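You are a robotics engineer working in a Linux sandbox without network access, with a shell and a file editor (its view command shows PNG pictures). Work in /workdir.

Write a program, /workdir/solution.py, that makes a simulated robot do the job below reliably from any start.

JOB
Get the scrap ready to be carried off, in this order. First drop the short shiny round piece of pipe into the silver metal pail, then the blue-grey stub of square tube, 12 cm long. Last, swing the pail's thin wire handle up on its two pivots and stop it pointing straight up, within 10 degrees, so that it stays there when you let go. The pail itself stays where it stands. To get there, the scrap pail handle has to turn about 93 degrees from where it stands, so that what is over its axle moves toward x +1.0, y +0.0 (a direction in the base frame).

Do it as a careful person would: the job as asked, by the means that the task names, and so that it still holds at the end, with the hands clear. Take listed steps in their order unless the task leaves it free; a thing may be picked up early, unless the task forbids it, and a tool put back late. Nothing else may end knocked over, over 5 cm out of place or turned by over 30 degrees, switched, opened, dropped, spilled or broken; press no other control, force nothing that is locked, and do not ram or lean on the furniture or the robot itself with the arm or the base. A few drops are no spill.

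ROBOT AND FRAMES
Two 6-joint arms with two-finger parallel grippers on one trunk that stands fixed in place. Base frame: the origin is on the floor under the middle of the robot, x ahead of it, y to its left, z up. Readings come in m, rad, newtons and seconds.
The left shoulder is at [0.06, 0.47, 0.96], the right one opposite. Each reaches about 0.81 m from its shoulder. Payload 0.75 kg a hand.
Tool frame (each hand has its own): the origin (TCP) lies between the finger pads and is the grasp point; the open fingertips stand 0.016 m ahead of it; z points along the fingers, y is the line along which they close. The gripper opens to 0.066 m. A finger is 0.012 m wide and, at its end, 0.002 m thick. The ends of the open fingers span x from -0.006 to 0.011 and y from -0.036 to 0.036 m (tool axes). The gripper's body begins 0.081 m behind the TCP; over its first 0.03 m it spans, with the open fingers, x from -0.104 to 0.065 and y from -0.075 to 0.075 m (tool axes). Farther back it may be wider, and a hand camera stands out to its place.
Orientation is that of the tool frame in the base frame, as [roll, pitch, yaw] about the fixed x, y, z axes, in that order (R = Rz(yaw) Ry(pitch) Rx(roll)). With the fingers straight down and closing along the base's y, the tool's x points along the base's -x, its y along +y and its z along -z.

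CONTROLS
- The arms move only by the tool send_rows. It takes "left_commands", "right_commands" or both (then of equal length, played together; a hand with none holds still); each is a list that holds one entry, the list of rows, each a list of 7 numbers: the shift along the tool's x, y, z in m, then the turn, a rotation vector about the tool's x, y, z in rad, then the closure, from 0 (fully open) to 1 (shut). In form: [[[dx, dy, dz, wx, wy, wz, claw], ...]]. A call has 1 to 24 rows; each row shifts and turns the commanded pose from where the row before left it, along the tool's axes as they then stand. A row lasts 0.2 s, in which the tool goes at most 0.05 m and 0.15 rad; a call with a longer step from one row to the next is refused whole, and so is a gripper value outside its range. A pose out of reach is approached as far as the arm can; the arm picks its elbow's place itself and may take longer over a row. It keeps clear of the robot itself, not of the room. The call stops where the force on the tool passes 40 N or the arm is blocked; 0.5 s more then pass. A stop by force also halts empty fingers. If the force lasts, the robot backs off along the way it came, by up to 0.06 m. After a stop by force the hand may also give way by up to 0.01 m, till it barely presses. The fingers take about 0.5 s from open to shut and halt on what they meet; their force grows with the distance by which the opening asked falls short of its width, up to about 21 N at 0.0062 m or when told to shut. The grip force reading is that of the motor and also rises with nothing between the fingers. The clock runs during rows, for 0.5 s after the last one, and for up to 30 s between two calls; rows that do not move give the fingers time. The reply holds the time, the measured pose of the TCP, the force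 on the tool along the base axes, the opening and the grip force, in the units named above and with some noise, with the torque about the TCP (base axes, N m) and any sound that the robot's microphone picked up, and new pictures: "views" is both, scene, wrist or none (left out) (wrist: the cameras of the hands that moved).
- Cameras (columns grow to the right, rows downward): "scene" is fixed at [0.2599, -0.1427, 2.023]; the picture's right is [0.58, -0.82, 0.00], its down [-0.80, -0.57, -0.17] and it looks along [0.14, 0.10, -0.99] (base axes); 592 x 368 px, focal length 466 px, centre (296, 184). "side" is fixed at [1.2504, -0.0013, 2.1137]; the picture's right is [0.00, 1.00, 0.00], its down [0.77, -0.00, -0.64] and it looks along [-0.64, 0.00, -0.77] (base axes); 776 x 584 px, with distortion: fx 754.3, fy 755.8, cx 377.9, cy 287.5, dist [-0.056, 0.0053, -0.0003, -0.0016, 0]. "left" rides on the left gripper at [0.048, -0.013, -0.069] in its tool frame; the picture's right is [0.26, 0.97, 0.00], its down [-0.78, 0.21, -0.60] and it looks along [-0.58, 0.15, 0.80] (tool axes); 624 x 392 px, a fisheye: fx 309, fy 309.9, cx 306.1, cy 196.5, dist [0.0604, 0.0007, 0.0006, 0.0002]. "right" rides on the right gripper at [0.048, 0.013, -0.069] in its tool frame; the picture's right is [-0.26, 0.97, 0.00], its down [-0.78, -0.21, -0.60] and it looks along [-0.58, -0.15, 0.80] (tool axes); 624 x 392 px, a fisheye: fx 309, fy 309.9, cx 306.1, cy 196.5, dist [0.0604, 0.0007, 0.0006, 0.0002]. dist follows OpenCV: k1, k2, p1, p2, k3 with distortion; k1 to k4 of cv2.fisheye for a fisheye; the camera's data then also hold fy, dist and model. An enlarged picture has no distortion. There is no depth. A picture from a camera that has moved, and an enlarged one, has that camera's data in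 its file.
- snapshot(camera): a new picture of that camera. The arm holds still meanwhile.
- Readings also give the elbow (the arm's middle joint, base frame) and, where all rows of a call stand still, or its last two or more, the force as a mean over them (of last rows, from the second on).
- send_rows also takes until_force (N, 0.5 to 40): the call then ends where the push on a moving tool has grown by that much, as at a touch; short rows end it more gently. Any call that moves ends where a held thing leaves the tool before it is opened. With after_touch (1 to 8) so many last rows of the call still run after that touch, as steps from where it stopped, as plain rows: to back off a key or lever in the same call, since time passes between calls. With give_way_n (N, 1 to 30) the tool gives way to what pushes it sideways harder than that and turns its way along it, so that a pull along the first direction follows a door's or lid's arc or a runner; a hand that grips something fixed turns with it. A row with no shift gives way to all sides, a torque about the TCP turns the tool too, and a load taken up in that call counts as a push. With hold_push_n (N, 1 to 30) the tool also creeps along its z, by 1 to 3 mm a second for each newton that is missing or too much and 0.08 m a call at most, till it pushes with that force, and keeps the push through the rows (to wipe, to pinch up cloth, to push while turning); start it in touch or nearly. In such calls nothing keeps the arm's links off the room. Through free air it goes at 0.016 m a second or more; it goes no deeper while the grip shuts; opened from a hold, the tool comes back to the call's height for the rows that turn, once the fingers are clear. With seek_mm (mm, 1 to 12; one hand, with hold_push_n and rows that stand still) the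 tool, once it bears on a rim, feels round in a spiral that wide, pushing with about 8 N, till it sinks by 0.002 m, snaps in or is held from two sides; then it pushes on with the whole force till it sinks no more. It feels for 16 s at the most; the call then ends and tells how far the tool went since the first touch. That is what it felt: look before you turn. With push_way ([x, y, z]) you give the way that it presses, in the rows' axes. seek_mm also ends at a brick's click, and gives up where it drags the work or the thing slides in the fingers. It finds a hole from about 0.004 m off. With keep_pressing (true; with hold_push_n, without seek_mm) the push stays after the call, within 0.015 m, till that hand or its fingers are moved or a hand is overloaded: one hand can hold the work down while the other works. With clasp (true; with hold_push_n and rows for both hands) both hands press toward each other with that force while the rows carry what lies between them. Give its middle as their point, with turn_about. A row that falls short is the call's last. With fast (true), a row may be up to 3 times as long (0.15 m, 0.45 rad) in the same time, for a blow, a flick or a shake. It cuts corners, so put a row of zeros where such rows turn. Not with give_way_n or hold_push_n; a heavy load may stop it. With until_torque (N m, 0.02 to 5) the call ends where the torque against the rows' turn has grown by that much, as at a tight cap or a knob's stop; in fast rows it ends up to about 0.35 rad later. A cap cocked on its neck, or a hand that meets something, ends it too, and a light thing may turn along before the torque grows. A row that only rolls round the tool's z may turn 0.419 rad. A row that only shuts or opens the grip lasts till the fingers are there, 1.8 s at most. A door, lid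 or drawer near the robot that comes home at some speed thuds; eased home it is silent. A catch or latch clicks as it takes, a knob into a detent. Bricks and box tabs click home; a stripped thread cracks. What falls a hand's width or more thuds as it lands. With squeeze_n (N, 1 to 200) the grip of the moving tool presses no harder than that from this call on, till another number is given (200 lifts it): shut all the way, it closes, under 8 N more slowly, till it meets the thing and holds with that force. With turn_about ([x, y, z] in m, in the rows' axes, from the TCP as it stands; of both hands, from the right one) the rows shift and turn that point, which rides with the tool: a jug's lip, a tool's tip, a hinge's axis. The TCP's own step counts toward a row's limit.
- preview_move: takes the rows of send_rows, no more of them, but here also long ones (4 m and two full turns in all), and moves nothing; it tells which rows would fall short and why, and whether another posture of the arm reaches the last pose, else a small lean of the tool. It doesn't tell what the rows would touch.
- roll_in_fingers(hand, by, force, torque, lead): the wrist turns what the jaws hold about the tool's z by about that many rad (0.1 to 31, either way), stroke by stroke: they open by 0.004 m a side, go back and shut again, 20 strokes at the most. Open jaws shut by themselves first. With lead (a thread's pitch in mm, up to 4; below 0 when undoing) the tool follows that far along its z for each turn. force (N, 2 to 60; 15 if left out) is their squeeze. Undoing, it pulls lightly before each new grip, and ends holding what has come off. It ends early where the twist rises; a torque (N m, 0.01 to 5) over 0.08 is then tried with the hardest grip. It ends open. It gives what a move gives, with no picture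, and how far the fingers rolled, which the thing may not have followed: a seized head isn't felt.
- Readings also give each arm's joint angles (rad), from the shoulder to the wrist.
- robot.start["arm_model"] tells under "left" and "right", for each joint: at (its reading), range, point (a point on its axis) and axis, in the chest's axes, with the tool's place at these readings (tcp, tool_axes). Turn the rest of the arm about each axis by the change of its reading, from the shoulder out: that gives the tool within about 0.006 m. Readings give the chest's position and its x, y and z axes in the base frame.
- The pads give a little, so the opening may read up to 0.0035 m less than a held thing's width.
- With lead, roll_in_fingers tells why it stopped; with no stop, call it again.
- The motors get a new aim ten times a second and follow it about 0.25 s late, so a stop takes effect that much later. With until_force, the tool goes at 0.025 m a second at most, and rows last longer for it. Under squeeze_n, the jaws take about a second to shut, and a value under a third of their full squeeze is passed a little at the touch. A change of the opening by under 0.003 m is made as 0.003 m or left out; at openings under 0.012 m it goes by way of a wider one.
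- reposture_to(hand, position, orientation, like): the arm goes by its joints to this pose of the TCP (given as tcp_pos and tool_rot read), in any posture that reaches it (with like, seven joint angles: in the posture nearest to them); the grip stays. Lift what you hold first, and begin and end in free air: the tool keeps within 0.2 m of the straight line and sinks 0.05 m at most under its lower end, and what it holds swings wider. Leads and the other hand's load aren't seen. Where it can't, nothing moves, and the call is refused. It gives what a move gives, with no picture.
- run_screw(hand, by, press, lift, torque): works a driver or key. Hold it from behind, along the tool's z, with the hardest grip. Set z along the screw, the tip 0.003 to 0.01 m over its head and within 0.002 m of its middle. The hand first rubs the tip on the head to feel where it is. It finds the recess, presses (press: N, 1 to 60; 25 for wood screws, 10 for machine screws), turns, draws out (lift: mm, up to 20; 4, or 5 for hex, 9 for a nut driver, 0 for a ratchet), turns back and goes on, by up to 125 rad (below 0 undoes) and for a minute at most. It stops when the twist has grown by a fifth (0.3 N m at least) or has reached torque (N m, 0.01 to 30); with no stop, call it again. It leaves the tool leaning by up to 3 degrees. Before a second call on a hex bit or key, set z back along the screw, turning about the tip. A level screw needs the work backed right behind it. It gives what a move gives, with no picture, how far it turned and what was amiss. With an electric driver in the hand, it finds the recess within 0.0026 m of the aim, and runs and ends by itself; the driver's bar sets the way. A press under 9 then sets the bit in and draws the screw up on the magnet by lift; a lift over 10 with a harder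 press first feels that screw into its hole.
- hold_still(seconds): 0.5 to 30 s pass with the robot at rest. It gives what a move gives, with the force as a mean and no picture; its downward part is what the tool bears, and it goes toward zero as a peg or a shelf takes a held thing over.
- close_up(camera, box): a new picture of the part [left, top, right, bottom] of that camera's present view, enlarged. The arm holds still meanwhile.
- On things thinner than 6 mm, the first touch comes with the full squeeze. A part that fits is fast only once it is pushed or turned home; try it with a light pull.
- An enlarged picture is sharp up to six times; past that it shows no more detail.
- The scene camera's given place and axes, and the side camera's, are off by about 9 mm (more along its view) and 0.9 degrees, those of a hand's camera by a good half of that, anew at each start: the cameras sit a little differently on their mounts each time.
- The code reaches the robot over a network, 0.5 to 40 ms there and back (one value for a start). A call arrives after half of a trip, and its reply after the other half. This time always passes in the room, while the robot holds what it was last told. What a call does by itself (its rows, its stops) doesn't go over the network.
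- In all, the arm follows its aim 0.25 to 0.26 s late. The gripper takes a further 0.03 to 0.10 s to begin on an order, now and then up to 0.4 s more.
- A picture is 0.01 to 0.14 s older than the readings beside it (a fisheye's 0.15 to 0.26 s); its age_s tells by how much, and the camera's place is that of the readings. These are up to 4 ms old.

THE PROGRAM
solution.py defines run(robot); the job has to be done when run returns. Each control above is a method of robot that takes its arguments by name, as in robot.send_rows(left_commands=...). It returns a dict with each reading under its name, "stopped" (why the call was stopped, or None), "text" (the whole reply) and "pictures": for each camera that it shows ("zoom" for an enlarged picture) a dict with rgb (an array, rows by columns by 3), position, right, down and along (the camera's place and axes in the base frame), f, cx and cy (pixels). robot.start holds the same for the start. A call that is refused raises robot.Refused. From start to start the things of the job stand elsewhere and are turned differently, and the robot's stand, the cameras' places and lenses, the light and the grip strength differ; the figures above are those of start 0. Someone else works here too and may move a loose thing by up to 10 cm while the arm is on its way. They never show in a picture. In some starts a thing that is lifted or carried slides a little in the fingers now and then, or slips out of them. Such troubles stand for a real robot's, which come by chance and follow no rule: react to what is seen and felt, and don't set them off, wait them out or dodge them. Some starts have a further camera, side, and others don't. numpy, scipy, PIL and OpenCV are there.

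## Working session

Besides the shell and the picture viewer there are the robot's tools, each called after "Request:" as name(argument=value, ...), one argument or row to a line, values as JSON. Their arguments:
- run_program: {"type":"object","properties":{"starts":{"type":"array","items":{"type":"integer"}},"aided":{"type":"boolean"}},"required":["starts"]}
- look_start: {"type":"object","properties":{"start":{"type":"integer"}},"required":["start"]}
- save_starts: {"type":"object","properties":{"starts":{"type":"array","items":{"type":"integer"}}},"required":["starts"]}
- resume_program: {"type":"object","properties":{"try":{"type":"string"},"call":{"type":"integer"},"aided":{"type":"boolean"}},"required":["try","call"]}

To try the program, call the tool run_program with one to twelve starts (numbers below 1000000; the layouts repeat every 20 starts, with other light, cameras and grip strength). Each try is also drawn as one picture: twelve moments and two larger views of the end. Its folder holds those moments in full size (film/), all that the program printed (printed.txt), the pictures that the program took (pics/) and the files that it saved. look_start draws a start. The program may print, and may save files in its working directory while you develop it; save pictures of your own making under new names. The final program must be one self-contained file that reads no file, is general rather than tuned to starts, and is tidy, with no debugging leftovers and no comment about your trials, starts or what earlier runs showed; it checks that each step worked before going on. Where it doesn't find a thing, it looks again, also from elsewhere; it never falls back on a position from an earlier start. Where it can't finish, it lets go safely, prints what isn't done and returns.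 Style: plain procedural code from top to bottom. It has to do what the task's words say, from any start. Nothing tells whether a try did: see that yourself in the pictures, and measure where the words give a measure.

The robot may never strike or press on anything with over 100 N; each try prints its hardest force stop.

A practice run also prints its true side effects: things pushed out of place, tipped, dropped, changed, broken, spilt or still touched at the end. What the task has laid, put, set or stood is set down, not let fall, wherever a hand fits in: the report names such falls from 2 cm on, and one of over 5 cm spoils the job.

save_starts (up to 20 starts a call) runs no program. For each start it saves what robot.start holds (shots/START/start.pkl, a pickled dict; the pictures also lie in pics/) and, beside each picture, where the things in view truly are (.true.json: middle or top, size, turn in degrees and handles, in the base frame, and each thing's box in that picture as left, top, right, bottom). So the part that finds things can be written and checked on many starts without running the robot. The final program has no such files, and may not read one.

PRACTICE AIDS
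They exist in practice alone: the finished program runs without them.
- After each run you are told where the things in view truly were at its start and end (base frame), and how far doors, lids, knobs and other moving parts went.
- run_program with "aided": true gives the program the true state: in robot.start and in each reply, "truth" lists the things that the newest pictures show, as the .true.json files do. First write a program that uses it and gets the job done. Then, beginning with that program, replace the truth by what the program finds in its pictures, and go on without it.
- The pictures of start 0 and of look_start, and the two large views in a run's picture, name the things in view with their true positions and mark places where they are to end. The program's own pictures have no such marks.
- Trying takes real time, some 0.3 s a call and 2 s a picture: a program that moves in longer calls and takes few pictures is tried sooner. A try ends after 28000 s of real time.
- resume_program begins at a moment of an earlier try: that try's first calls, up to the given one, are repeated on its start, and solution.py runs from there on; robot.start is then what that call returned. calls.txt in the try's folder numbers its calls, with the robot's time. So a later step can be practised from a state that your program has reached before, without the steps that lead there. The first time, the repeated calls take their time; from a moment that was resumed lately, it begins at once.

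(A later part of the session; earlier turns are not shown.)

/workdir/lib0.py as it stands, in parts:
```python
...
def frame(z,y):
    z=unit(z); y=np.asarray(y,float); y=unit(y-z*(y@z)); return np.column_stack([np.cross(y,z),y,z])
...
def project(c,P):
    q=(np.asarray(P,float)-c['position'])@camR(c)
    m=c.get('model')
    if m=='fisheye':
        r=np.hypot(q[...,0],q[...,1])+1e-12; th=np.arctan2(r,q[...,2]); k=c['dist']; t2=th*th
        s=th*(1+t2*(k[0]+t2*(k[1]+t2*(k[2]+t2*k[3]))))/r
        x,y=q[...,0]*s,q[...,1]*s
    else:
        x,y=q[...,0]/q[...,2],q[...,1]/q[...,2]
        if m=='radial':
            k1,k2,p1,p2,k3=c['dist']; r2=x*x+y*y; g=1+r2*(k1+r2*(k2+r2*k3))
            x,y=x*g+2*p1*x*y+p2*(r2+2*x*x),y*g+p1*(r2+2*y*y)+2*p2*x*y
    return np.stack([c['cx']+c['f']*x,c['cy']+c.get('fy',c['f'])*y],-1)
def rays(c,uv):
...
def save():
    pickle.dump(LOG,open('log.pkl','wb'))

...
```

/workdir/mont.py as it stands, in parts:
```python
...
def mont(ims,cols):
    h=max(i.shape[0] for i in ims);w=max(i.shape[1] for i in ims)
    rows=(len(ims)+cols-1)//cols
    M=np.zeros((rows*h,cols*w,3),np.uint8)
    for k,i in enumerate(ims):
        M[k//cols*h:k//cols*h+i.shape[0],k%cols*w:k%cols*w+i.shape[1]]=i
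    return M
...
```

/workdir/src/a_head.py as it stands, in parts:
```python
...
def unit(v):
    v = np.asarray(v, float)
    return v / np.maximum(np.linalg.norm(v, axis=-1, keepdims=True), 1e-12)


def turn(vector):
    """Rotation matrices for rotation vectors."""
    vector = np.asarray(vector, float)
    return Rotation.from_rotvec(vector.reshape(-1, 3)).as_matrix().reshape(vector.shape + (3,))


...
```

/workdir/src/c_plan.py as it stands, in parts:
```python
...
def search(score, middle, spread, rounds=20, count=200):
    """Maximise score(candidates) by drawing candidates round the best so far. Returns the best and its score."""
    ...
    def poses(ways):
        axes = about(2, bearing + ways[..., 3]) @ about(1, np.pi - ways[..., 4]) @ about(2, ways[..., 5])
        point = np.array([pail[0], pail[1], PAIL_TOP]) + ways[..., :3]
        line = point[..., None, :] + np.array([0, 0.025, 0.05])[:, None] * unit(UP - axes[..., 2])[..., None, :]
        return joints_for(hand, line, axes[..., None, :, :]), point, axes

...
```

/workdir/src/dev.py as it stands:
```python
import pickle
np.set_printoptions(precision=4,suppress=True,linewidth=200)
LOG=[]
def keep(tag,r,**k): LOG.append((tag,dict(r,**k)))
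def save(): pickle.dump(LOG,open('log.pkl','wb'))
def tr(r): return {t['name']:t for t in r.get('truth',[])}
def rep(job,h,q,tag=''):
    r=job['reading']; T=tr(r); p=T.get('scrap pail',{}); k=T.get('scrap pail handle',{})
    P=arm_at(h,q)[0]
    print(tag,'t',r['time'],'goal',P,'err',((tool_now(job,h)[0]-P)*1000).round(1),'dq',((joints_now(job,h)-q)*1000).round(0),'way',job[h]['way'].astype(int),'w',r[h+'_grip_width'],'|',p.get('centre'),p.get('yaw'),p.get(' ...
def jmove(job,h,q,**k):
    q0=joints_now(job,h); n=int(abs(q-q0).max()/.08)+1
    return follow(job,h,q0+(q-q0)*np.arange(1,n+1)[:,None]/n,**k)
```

View /workdir/v/m0.png

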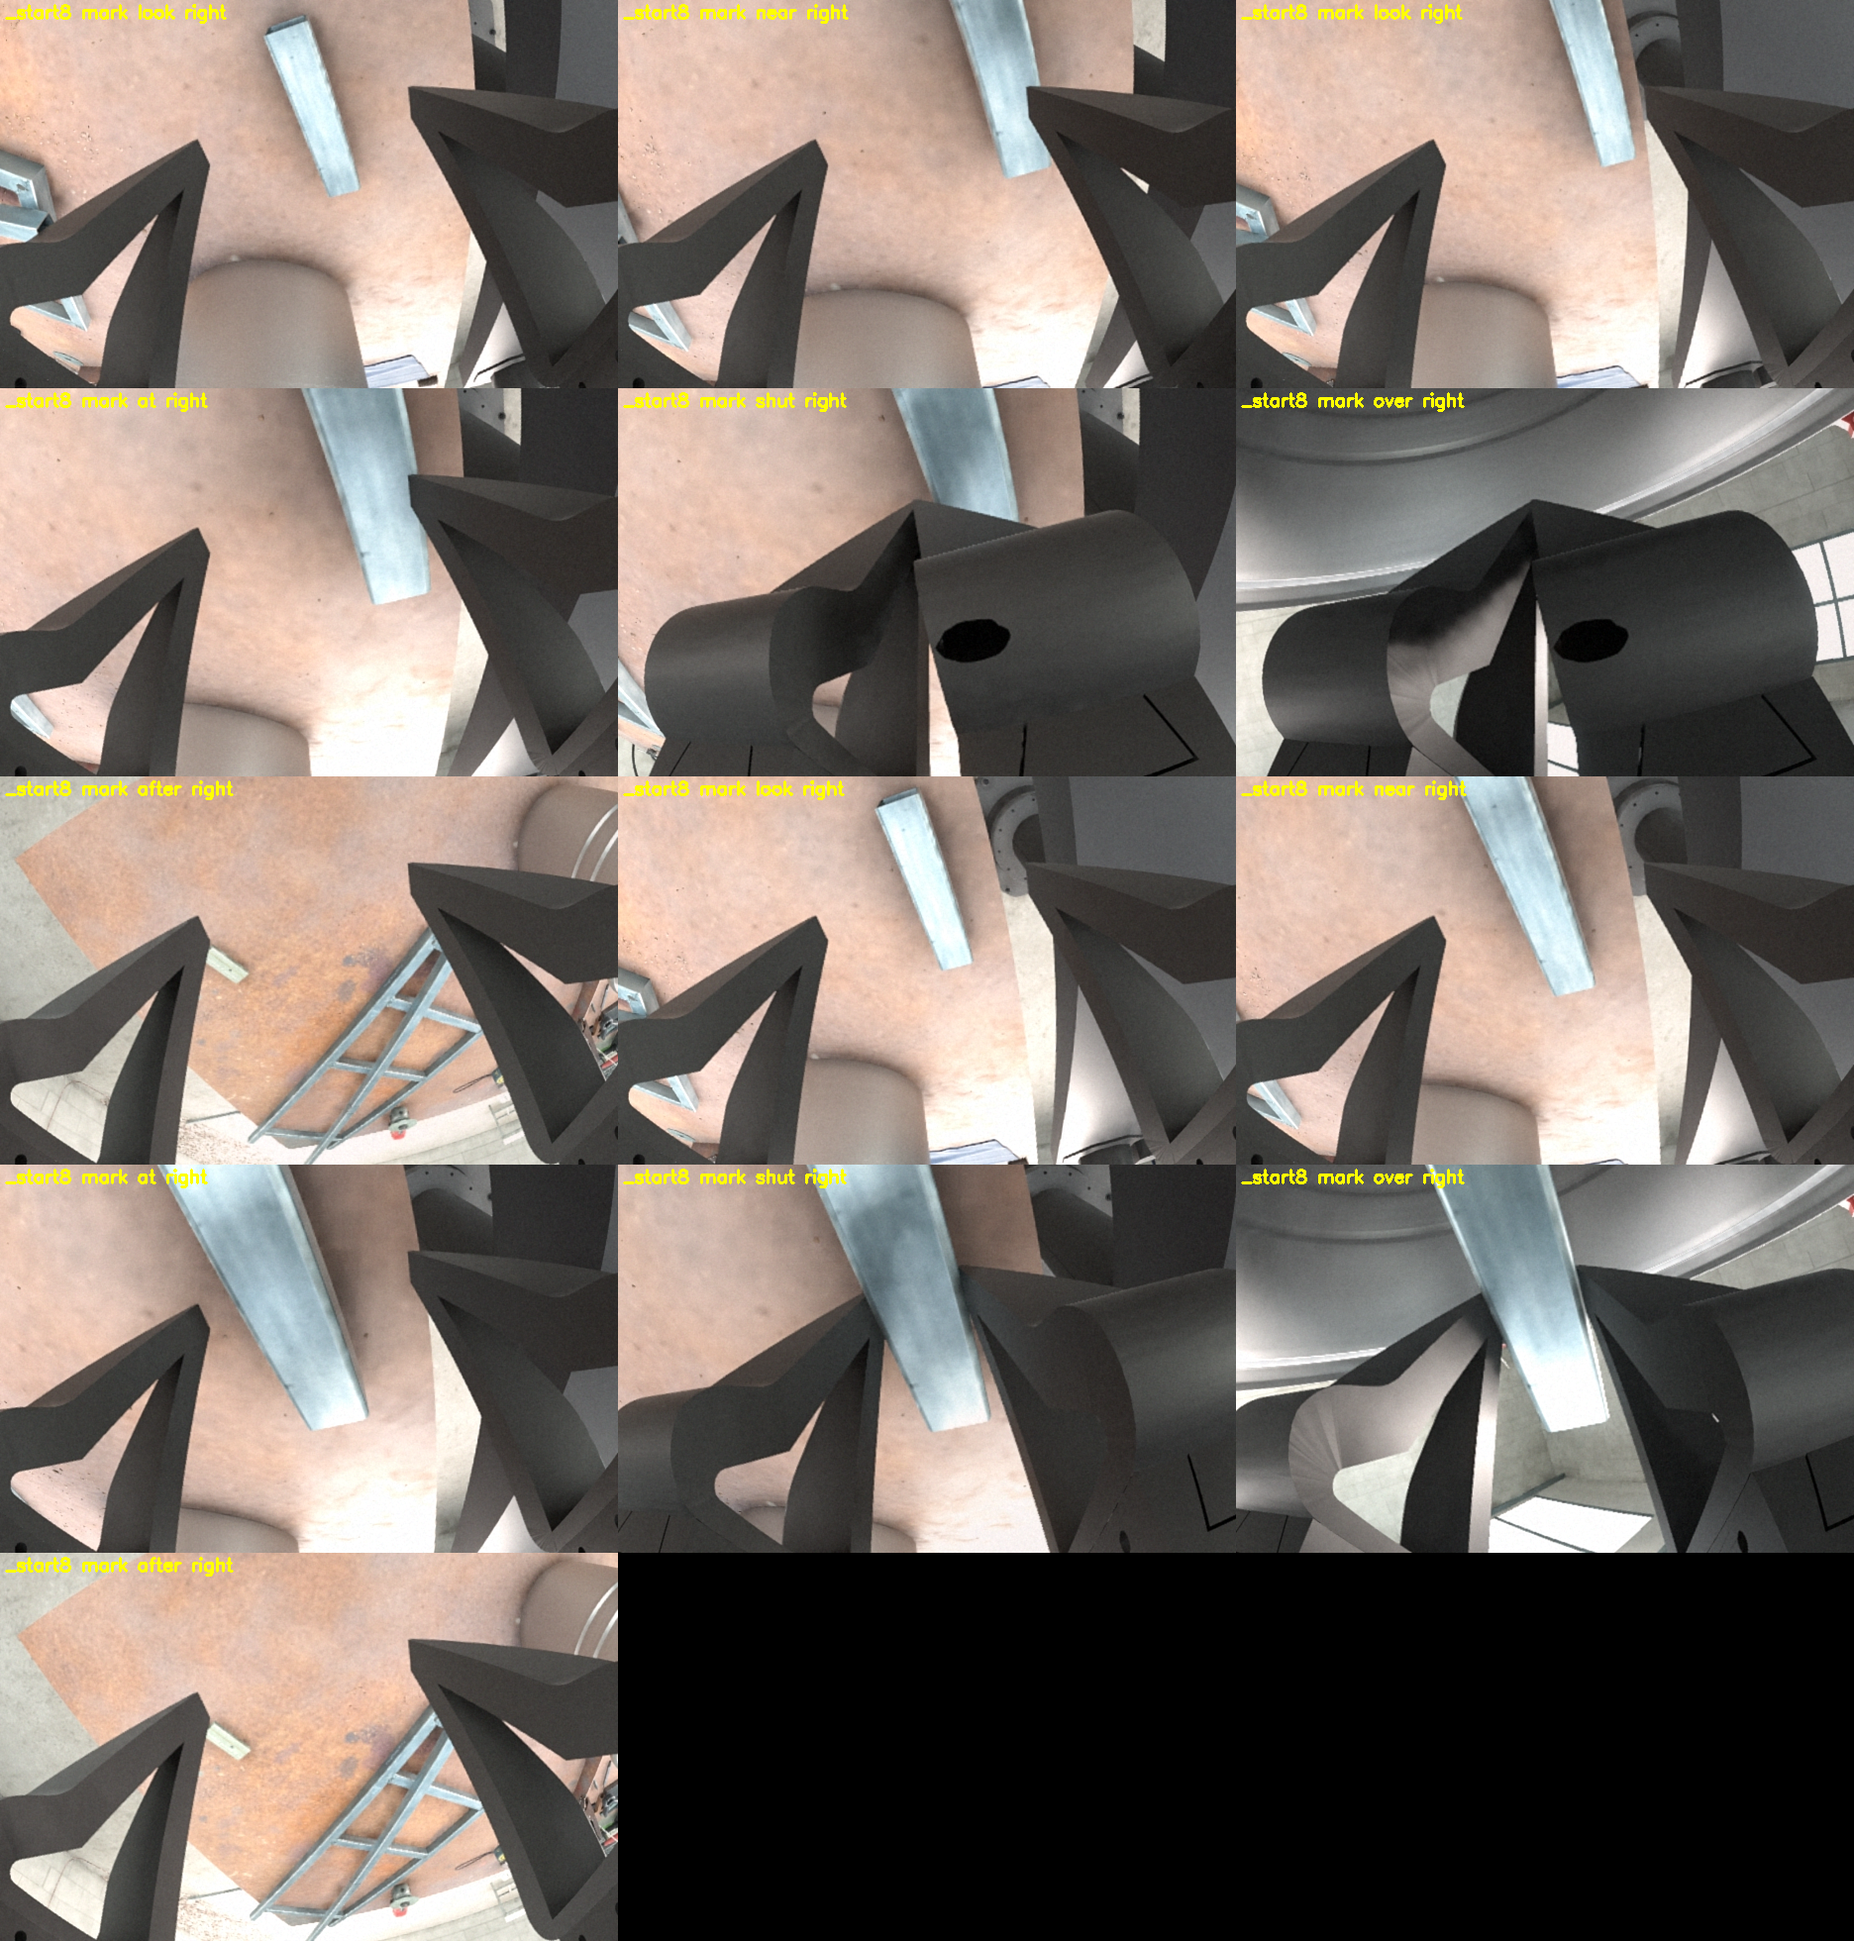

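```bash
cd /workdir; cat > data.py <<'EOF'
import pickle,glob,re
def logs(pat='runs/01*'):
    for d in sorted(glob.glob(pat),key=lambda d:(d[:8],int(d.split('start')[1]))):
        try: yield d,pickle.load(open(d+'/log.pkl','rb'))
        except FileNotFoundError: pass
def start(s): return pickle.load(open(f'shots/{s}/start.pkl','rb'))
EOF
python3 - <<'EOF'
import numpy as np,cv2
from data import *; from mont import mont
ims=[]
for d,L in logs('runs/011*'):
    for t,r in L:
        if t=='pipe look':
            rgb=r['pictures'][r['hand']]['rgb']; f=cv2.GaussianBlur(rgb.astype(np.float32),(0,0),1)
            c=(f[...,2]-f[...,0])/(f[...,2]+f[...,0]+20)
            g=np.clip(128+c*500,0,255).astype(np.uint8)
            ims+= [cv2.resize(np.hstack([rgb[...,::-1],np.dstack([g]*3)]),None,fx=.5,fy=.5,interpolation=cv2.INTER_AREA)]
cv2.imwrite('v/m0.png',mont(ims,3))
ims=[]
for s in range(20,32):
    for h in('left','right'):
        ims.append(cv2.resize(start(s)['pictures'][h]['rgb'][...,::-1],None,fx=.5,fy=.5,interpolation=cv2.INTER_AREA))
cv2.imwrite('v/m1.png',mont(ims,6))
EOF
```

```text
(no output)
```

View /workdir/v/m0.png

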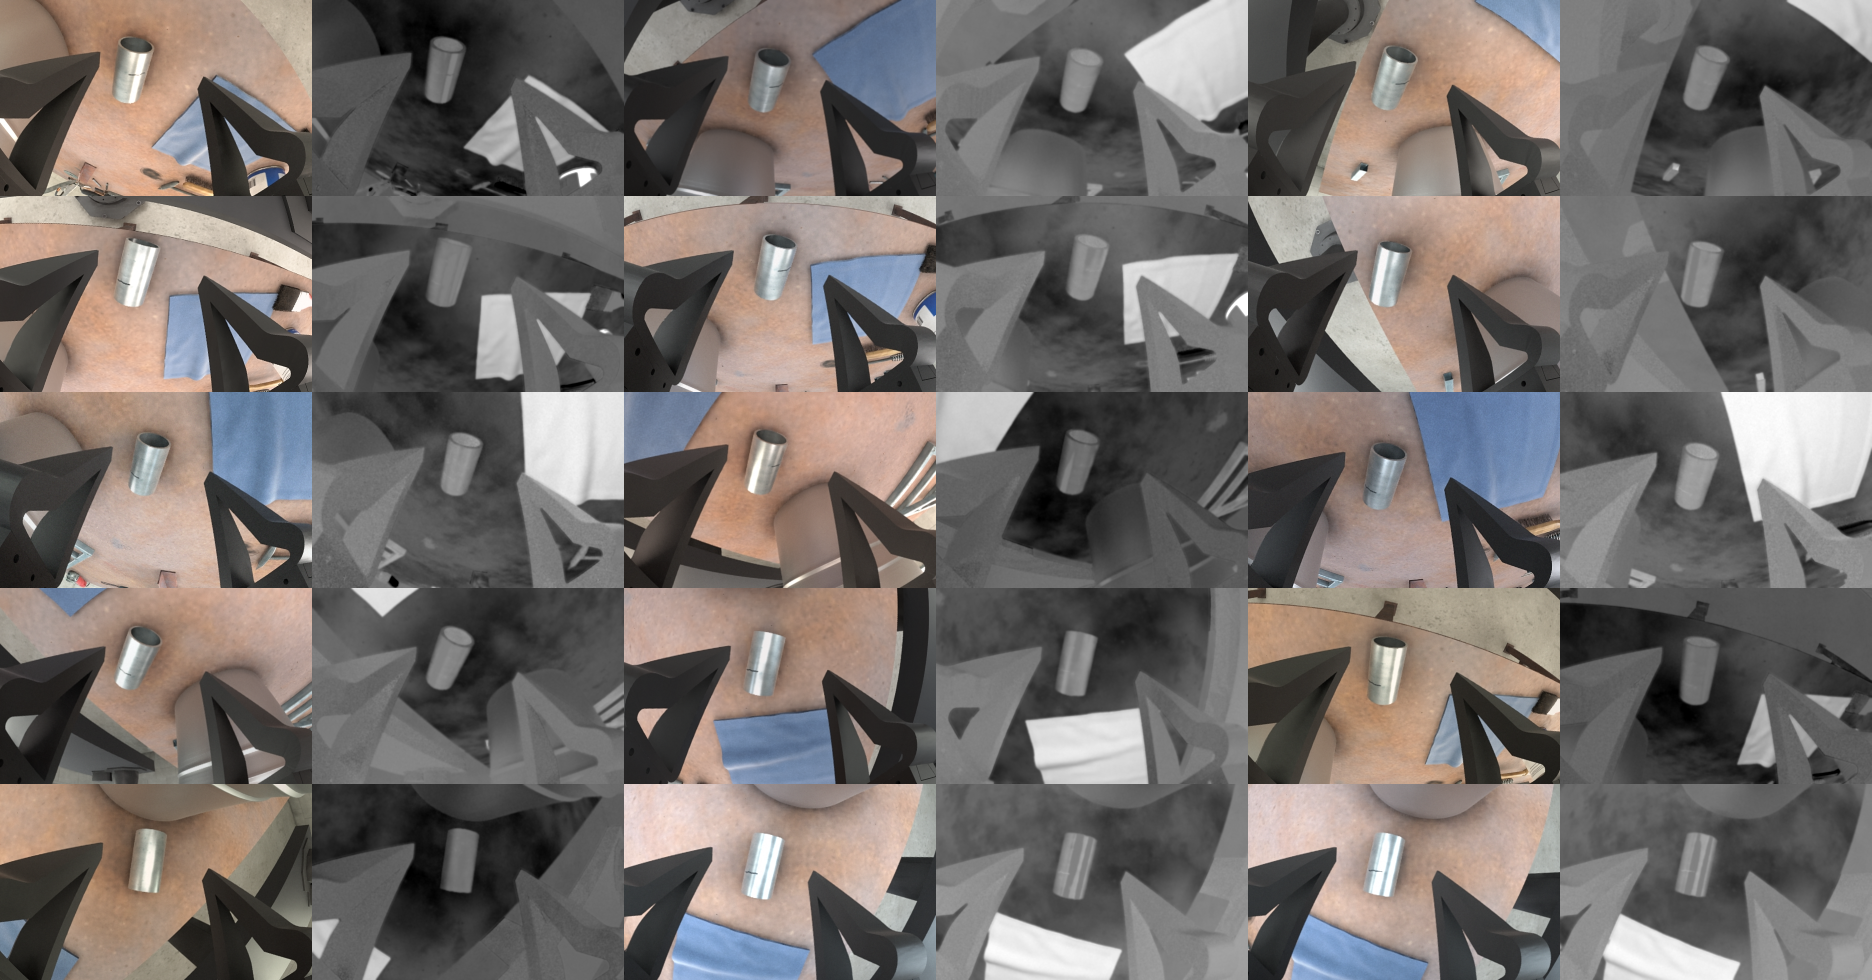

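View /workdir/v/m1.png

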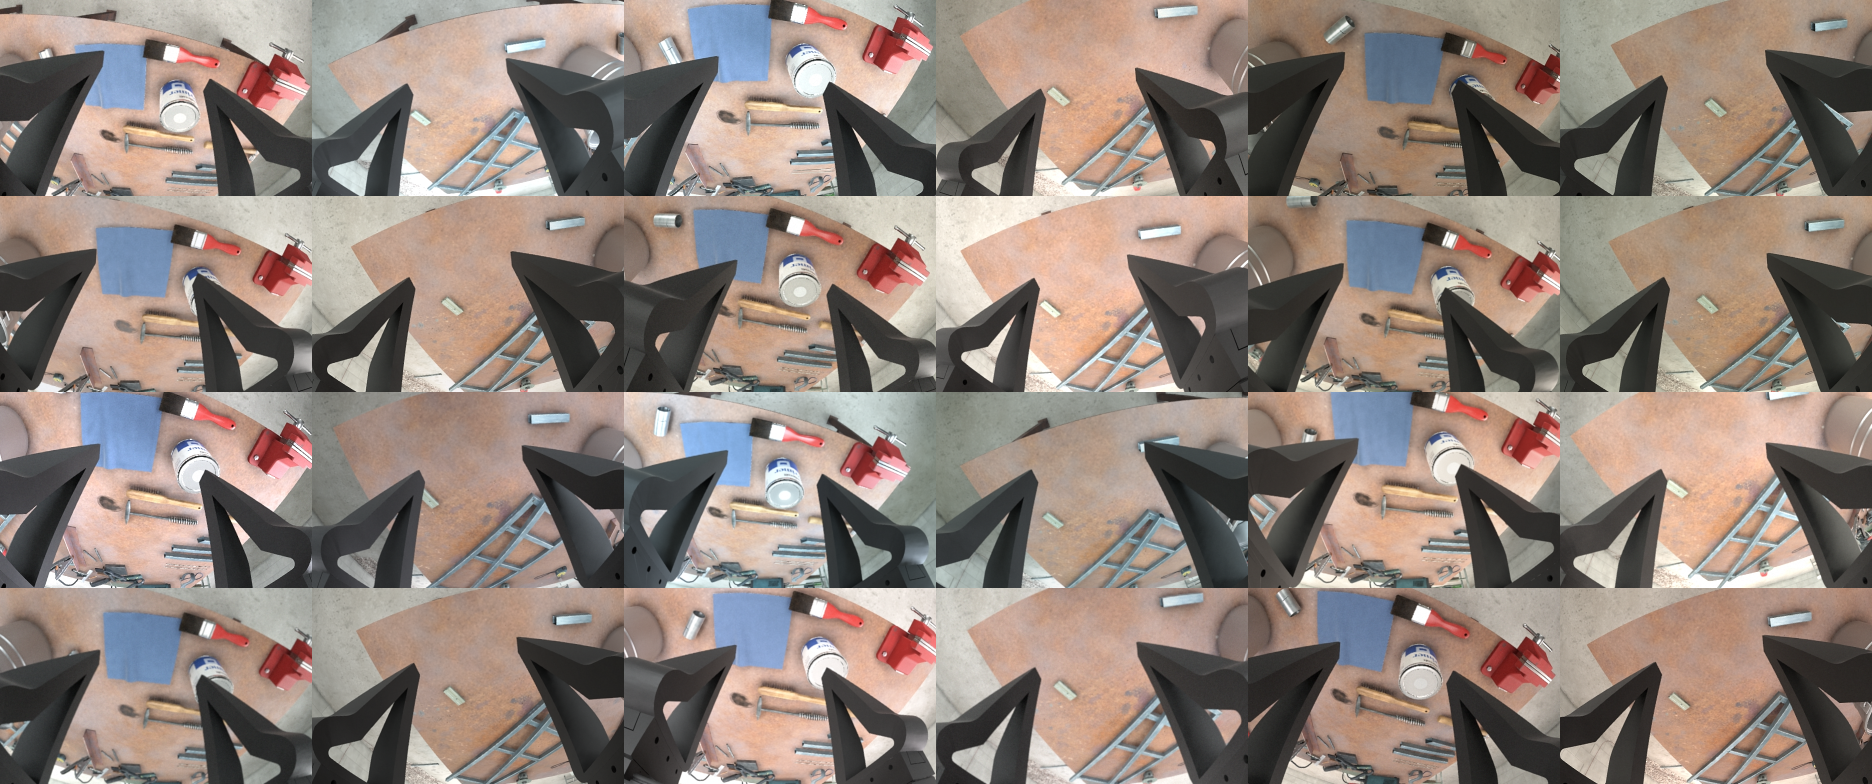

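```bash
cd /workdir; cat > src/d_see.py <<'EOF'
# ---------------------------------------------------------------- pictures


def view_of(picture, mount=np.zeros(6)):
    """A picture with its camera, corrected by a shift and a turn along the camera's own axes."""
    axes = np.column_stack([picture["right"], picture["down"], picture["along"]])
    rgb = picture["rgb"].astype(np.float32)
    return dict(picture, position=picture["position"] + axes @ mount[:3], axes=axes @ turn(mount[3:]),
                light=np.log(rgb.mean(2) + 15), blue=(rgb[..., 2] - rgb[..., 0]) / (rgb[..., 2] + rgb[..., 0] + 20),
                free=np.ones(rgb.shape[:2], np.float32))


def project(view, points):
    """Pixel positions of points in the base frame."""
    x, y, z = np.moveaxis((points - view["position"]) @ view["axes"], -1, 0)
    if view.get("model") == "fisheye":
        off = np.hypot(x, y) + 1e-9
        angle = np.arctan2(off, z)
        scale = angle * np.polyval([*view["dist"][::-1], 1], angle**2) / off
        x, y = x * scale, y * scale
    else:
        x, y = x / np.maximum(z, 1e-3), y / np.maximum(z, 1e-3)
        if view.get("dist") is not None:
            k1, k2, p1, p2, k3 = view["dist"]
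            off = np.minimum(x * x + y * y, 2.0)
            scale = np.polyval([k3, k2, k1, 1], off)
            x, y = (x * scale + 2 * p1 * x * y + p2 * (off + 2 * x * x),
                    y * scale + 2 * p2 * x * y + p1 * (off + 2 * y * y))
    return np.stack([view["cx"] + view["f"] * x, view["cy"] + view.get("fy", view["f"]) * y], -1)


def sample(image, pixels):
    """An image's values at a table of pixel positions; zero outside it."""
    return cv2.remap(image, (pixels - 0.5).astype(np.float32), None, cv2.INTER_LINEAR)


def slopes(view, field, blur, step):
    """How the field rises along the picture's two axes, levelled off where it changes by more than step."""
    soft = cv2.GaussianBlur(field, (0, 0), blur)
    rise = np.dstack(np.gradient(soft)[::-1]) * 2.5 * np.hypot(blur, 1)
    size = np.linalg.norm(rise, axis=2, keepdims=True)
    return (rise / (size + step) * view["free"][..., None]).astype(np.float32)


def strokes(corners, spacing):
    """Short strokes (start, end) along a line through these corners."""
    points = [np.linspace(a, b, int(np.linalg.norm(b - a) / spacing) + 2) for a, b in zip(corners, corners[1:])]
    return np.vstack([np.stack([line[:-1], line[1:]], 1) for line in points])


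def moved(points, poses, pivot):
    """Points after each of several shifts and turns about a pivot."""
    return (points - pivot) @ np.swapaxes(turn(poses[..., 3:]), -1, -2) + pivot + poses[..., None, :3]


def edge_support(view, rises, edges, pixels):
    """How clearly the field rises toward the right of each stroke, were its middle at these pixels."""
    way = unit(np.diff(project(view, edges), axis=1)[:, 0])
    rise = sample(rises, pixels)
    return rise[..., 1] * way[:, 0] - rise[..., 0] * way[:, 1]


def fit_edges(view, field, step, edges, pivot, spread, blurs):
    """The shift and turn about a pivot that lay strokes on the picture's edges, and each stroke's support."""
    spread = np.array(spread, float)
    middles = edges.mean(1)
    pose = np.zeros(6)
    for index, blur in enumerate(blurs):
        rises = slopes(view, field, blur, step)
        now = moved(edges.reshape(-1, 3), pose, pivot).reshape(edges.shape)

        def support(poses):
            return edge_support(view, rises, now, project(view, moved(middles, poses, pivot)))

        def score(poses):
            return support(poses * spread).mean(1) - 0.002 * np.sum(poses**2, 1)

        pose = spread * search(score, pose / np.maximum(spread, 1e-9), np.full(6, 0.25 if index else 1.0))[0]
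    return pose, support(pose[None])[0]
EOF
cat > devlib.py <<'EOF'
import os
exec(''.join(open('src/'+f).read() for f in sorted(os.listdir('src')) if f[1]=='_' and f[0]<'z')+open('src/dev.py').read())
from data import *; from mont import mont
import time
def draw(view,edges,col=(0,255,255),im=None,k=1,sup=None):
    if im is None: im=cv2.resize(view['rgb'][...,::-1],None,fx=k,fy=k,interpolation=cv2.INTER_CUBIC)
    for i,(a,b) in enumerate(project(view,edges)):
        if max(abs(a).max(),abs(b).max())>3000: continue
        c=col if sup is None or sup[i]>.2 else (0,0,255)
        m=(a+b)/2
        cv2.circle(im,tuple(np.round((m*k-.5)*16).astype(int)),14,c,-1,cv2.LINE_AA,4)
    return im
def pose_of(r,h): return np.array(r[h+'_tcp_pos']),Rotation.from_euler('xyz',r[h+'_tool_rot']).as_matrix()
EOF
python3 - <<'EOF'
from devlib import *
for s in (0,1,8,20,21,25):
    st=start(s)
    for h in('left','right'):
        v=view_of(st['pictures'][h]); p,A=pose_of(st,h)
        print(s,h,(v['position']-p)@A,(A.T@v['axes'])[:,2],v['f'],v['cx'],v['cy'],project(v,p+np.array([[.006,-.034,.016],[.006,.034,.016]])@A.T).round(0).ravel())
st=start(1); cv2.imwrite('v/m0.png',cv2.resize(st['pictures']['right']['rgb'][...,::-1],None,fx=3,fy=3,interpolation=cv2.INTER_CUBIC))
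print({k:v for k,v in st['pictures']['scene'].items() if k!='rgb'})
print({k:v for k,v in st['pictures']['side'].items() if k!='rgb'})
EOF
```

```text
0 left [ 0.0485 -0.013  -0.0697] [-0.5792  0.1523  0.8008] 309.0 306.1 196.5 [204. 122. 409. 170.]
0 right [ 0.0478  0.0133 -0.0689] [-0.5792 -0.153   0.8007] 309.0 306.1 196.5 [201. 170. 408. 121.]
1 left [ 0.0486 -0.0127 -0.0696] [-0.5752  0.1518  0.8038] 309.0 306.1 196.5 [203. 124. 408. 172.]
1 right [ 0.0469  0.0135 -0.0686] [-0.5749 -0.1534  0.8038] 309.0 306.1 196.5 [199. 170. 407. 120.]
8 left [ 0.0472 -0.013  -0.0695] [-0.5773  0.1552  0.8016] 309.0 306.1 196.5 [204. 118. 410. 168.]
8 right [ 0.049   0.0125 -0.0683] [-0.5776 -0.1512  0.8022] 309.0 306.1 196.5 [204. 174. 411. 126.]
20 left [ 0.0476 -0.0132 -0.0701] [-0.5769  0.1524  0.8024] 309.0 306.1 196.5 [205. 120. 410. 168.]
20 right [ 0.0488  0.0128 -0.0687] [-0.5768 -0.1533  0.8023] 309.0 306.1 196.5 [203. 173. 410. 125.]
21 left [ 0.0481 -0.012  -0.0696] [-0.5773  0.1529  0.802 ] 309.0 306.1 196.5 [201. 121. 407. 170.]
21 right [ 0.0468  0.0127 -0.0689] [-0.5774 -0.1521  0.8022] 309.0 306.1 196.5 [201. 168. 409. 118.]
25 left [ 0.0479 -0.0131 -0.0698] [-0.5765  0.1531  0.8027] 309.0 306.1 196.5 [204. 121. 410. 170.]
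25 right [ 0.0484  0.0135 -0.0686] [-0.5771 -0.1529  0.8023] 309.0 306.1 196.5 [201. 173. 407. 124.]
{'position': array([ 0.0977, -0.1592,  1.9899]), 'right': array([ 0.6016, -0.7988,  0.    ]), 'down': array([-0.7685, -0.5788, -0.2727]), 'along': array([ 0.2179,  0.1641, -0.9621]), 'f': 417.0, 'cx': 296.0, 'cy': 184.0, 'age_s': 0.089}
{'position': array([-0.0261,  0.7135,  1.5629]), 'right': array([-0.8859, -0.4638,  0.    ]), 'down': array([-0.2303,  0.44  , -0.868 ]), 'along': array([ 0.4026, -0.769 , -0.4966]), 'f': 578.6, 'cx': 377.9, 'cy': 287.5, 'fy': 579.8, 'dist': array([-0.056 ,  0.0053, -0.0003, -0.0016,  0.    ]), 'model': 'radial', 'age_s': 0.072}
```

View /workdir/v/m0.png

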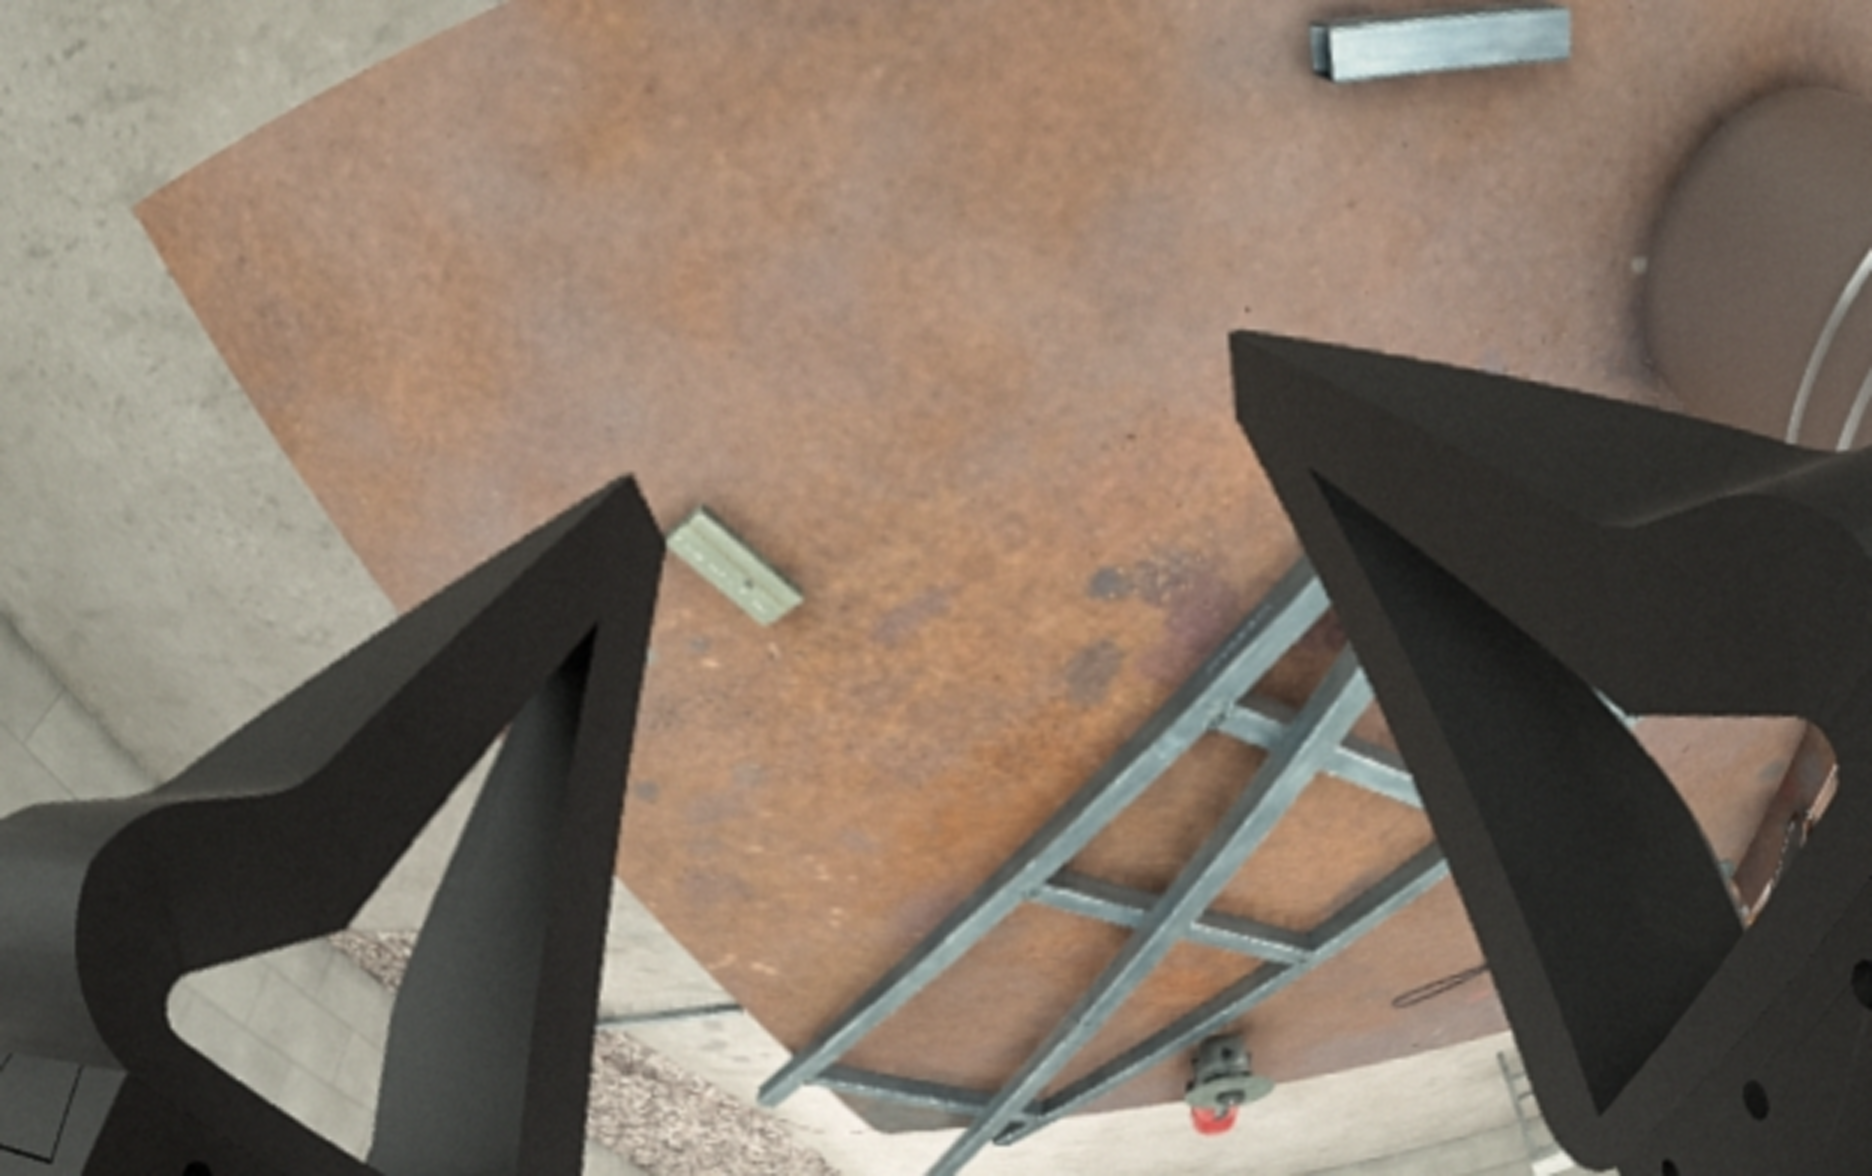

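```bash
cd /workdir; cat > cal_finger.py <<'EOF'
from devlib import *
from scipy.optimize import least_squares
import lib0
# camera-in-tool steadiness within one run
for d,L in list(logs('runs/011_start0')):
    for t,r in L[:7]:
        if 'left' in r['pictures']:
            v=view_of(r['pictures']['left']); p,A=pose_of(r,'left'); print(t,(v['position']-p)@A,(A.T@v['axes'])[:,2])
def toolview(r,h):
    pic=dict(r['pictures'][h]); p,A=pose_of(r,h)
    pic['position']=(pic['position']-p)@A
    for k in('right','down','along'): pic[k]=pic[k]@A
    return pic
pic=toolview(start(1),'right'); v=view_of(pic)
M=np.array([1,-1,1.])
far=np.array([(180,775),(632,474),(667,542),(583,1170)])/3; near=np.array([(1800,445),(1230,332),(1237,416),(1545,1120)])/3
def res(x):
    V=x[:12].reshape(4,3); vv=view_of(pic,np.r_[x[12:15],0,0,0]); out=[]
    for W,uv in((V*M,far),(V,near)):
        out+=list((project(vv,W[1:3])-uv[1:3]).ravel())
        for i,j in((0,1),(3,2)):
            n=unit(np.cross(W[i]-vv['position'],W[j]-vv['position']))
            out.append(300*n@lib0.rays(pic,uv[i]))
    out+=[1e4*(V[0,2]+.02),1e4*(V[3,2]+.035),1e4*(V[1,2]-.016),3e3*(V[2,2]-.016),3e3*(V[2,1]-.033),3e3*(V[2,0]+.006)]
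    return np.r_[out,x[12:]*100]
x=least_squares(res,np.r_[.015,.055,-.02,.006,.034,.016,-.006,.033,.016,-.015,.034,-.035,0,0,0]).x
print(x[:12].reshape(4,3),x[12:],res(x).round(1))
np.save('finger0.npy',x[:12].reshape(4,3))
EOF
python3 cal_finger.py
```

```text
start [ 0.0485 -0.013  -0.0697] [-0.5792  0.1523  0.8008]
pipe look [ 0.0484 -0.0132 -0.07  ] [-0.578   0.1527  0.8016]
pipe near [ 0.0481 -0.0127 -0.0697] [-0.5791  0.1514  0.8012]
pipe at [ 0.0485 -0.0129 -0.0699] [-0.5782  0.1521  0.8016]
pipe shut [ 0.0482 -0.0132 -0.0696] [-0.5782  0.1512  0.8017]
pipe over [ 0.0476 -0.0134 -0.07  ] [-0.5789  0.1517  0.8012]
pipe after [ 0.0481 -0.0131 -0.0698] [-0.5787  0.1531  0.801 ]
[[ 0.0113  0.0476 -0.02  ]
 [ 0.0037  0.0332  0.016 ]
 [-0.006   0.033   0.016 ]
 [-0.0241  0.0377 -0.035 ]] [-0.002   0.0057 -0.0006] [ 0.1  0.2  0.1  0.6  0.  -0.   0.  -0.2 -0.2 -0.6 -0.   0.   0.   0.  -0.   0.  -0.   0.  -0.2  0.6 -0.1]
```

```bash
cd /workdir; cat > cal_finger2.py <<'EOF'
from devlib import *
from scipy.optimize import least_squares
from scipy.sparse import lil_matrix
def toolview(r,h):
    pic=dict(r['pictures'][h]); p,A=pose_of(r,h)
    pic['position']=(pic['position']-p)@A
    for k in('right','down','along'): pic[k]=pic[k]@A
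    return pic
V=np.load('finger0.npy'); M=np.array([1,-1,1.])
cnt=(14,4,18)
def model(V):
    E=[]
    for W in (V*M,V):
        e=np.vstack([np.stack([l[:-1],l[1:]],1) for l in (np.linspace(W[i]+(W[i+1]-W[i])*.06,W[i+1]-(W[i+1]-W[i])*.06,cnt[i]+1) for i in range(3))])
        E.append(e)
    return np.vstack([E[0][:,::-1],E[1]])
obs=[];ims=[]
t0=time.time()
for s in range(40):
    for h in('left','right'):
        pic=toolview(start(s),h); v=view_of(pic); E=model(V)
        pose,sup=fit_edges(v,v['light'],.3,E,v['position'],[.006]*3+[.01]*3,(8,3,1))
        En=moved(E.reshape(-1,3),pose,v['position']).reshape(E.shape)
        px=project(v,En.mean(1)); way=unit(np.diff(project(v,En),axis=1)[:,0]); n=np.c_[-way[:,1],way[:,0]]
        st=np.arange(-5,5.01,.1); g=cv2.GaussianBlur(v['rgb'].astype(np.float32).mean(2),(0,0),.8)
        prof=sample(g,px[:,None]+(st[:,None]+.5)*n[:,None])-sample(g,px[:,None]+(st[:,None]-.5)*n[:,None])
        k=prof.argmax(1); ok=(prof.max(1)>8)&(abs(st[k])<4.5)&(px>6).all(1)&(px<[618,386]).all(1)
        obs.append(({k_:v[k_] for k_ in v if k_ not in('rgb','light','blue','free')},pose,px+st[k][:,None]*n,n,ok))
        print(s,h,(pose[:3]*1000).round(1),np.degrees(pose[3:]).round(2),sup.mean().round(2),ok.sum())
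        if s<9: ims.append(draw(v,En,sup=sup))
print(time.time()-t0)
cv2.imwrite('v/m0.png',mont(ims[:9],3))
def res(x):
    W=x[:12].reshape(4,3); P=model(W).mean(1); out=[]
    for (v,_,q,n,ok),p in zip(obs,x[12:].reshape(-1,6)):
        out+=[((project(v,moved(P,p,v['position']))-q)*n).sum(1)*ok/.4,p/([.004]*3+[.008]*3)]
    return np.r_[np.concatenate(out),1e5*(W[0,2]+.02),1e5*(W[3,2]+.035)]
x0=np.r_[V.ravel(),np.concatenate([o[1] for o in obs])]
m=len(model(V))+6; S=lil_matrix((m*len(obs)+2,len(x0))); S[:,:12]=1
for i in range(len(obs)): S[i*m:(i+1)*m,12+6*i:18+6*i]=1
sol=least_squares(res,x0,jac_sparsity=S,loss='soft_l1',f_scale=2,x_scale=.001,max_nfev=60)
W=sol.x[:12].reshape(4,3); P=sol.x[12:].reshape(-1,6)
print(W,'mean',P.mean(0),P[::2].mean(0),P[1::2].mean(0),'sd',P.std(0),'res px',np.median(abs(sol.fun))*.4,sep='\n')
print((sol.fun[:-2].reshape(len(obs),-1)[::2].mean(0)*.4).round(1))
np.save('finger0.npy',W)
EOF
python3 cal_finger2.py | tail -40
```

```text
27 right [10.9  2.1 -6.2] [-0.31  0.09 -0.14] 0.73 72
28 left [12.2  2.2  2.1] [-0.28 -0.2  -0.46] 0.72 72
28 right [9.5 2.2 0.1] [ 0.06 -0.04 -0.43] 0.72 71
29 left [ 2.  -0.8 -1.1] [-0.04 -0.5   0.62] 0.71 72
29 right [9.2 0.9 2.6] [ 0.05  0.15 -0.21] 0.76 72
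30 left [-1.6  4.6 13.8] [-0.03  0.13  0.3 ] 0.74 72
30 right [ 6.7 -2.4  1.3] [-0.07  0.1  -0.31] 0.73 72
31 left [ 8.6 -3.1 -9.1] [-0.24  0.16  0.86] 0.75 72
31 right [11.3 -1.6 -1.1] [-0.24  0.06 -0.09] 0.76 72
32 left [1.8 0.8 6.1] [ 0.04 -0.17  0.07] 0.76 72
32 right [ 1.1 -0.5  6.9] [ 0.02 -0.15 -0.34] 0.74 71
33 left [10.1  0.9  1.8] [ 0.09 -0.27  0.29] 0.73 72
33 right [-0.6 -0.1 11.6] [ 0.01 -0.53 -0.22] 0.73 72
34 left [7.4 0.5 2.8] [0.17 0.07 0.19] 0.75 72
34 right [ 2.1 -1.7  5.3] [ 0.05 -0.13 -0.42] 0.73 72
35 left [ 4.  -1.8 -3.5] [-0.06 -0.63  0.38] 0.74 71
35 right [4.7 0.7 2.2] [-0.02 -0.31 -0.15] 0.75 72
36 left [ 6.8 -0.5  1.9] [ 0.26  0.35 -0.12] 0.74 72
36 right [-2.5 -6.2  2.1] [ 0.65 -0.55 -0.53] 0.73 72
37 left [ 6.9 -0.2 -0.7] [-0.48  0.07  0.7 ] 0.75 72
37 right [ 1.1 -2.8 -0. ] [ 0.53 -0.24 -0.76] 0.73 72
38 left [10.1 -0.5 -4.4] [-0.18 -0.09  0.51] 0.75 72
38 right [10.2 -5.8  1.2] [0.06 0.14 0.02] 0.72 72
39 left [ 4.1  5.7 -0.1] [-0.09 -0.23  0.52] 0.74 72
39 right [ 3.8 -1.4  3.2] [-0.08  0.03  0.22] 0.74 72
5.419190883636475
[[ 0.0198  0.0383 -0.02  ]
 [ 0.015   0.028   0.0037]
 [ 0.0066  0.0277  0.003 ]
 [-0.007   0.0314 -0.035 ]]
mean
[ 0.     -0.0001 -0.0003  0.0004 -0.0004  0.0009]
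[ 0.0002 -0.002  -0.0014  0.0004 -0.0005  0.0043]
[-0.0001  0.0017  0.0008  0.0004 -0.0004 -0.0025]
sd
[0.0035 0.0033 0.0044 0.0054 0.0055 0.0065]
res px
0.16873292008559293
[ 0.1 -0.   0.1 -0.1  0.1 -0.1  0.  -0.  -0.1  0.  -0.1 -0.  -0.1 -0.1 -0.   0.  -0.1  0.   0.   0.  -0.  -0.1 -0.  -0.  -0.   0.1  0.1  0.   0.   0.1 -0.1 -0.1 -0.   0.   0.  -0.1 -0.1 -0.  -0.1
 -0.1 -0.  -0.2 -0.1  0.  -0.   0.   0.1 -0.1  0.1  0.2  0.   0.   0.   0.  -0.   0.1 -0.   0.  -0.  -0.   0.  -0.   0.  -0.2 -0.1 -0.1 -0.  -0.1 -0.   0.   0.   0.   0.  -0.2 -0.1  0.  -0.   0.2]
```

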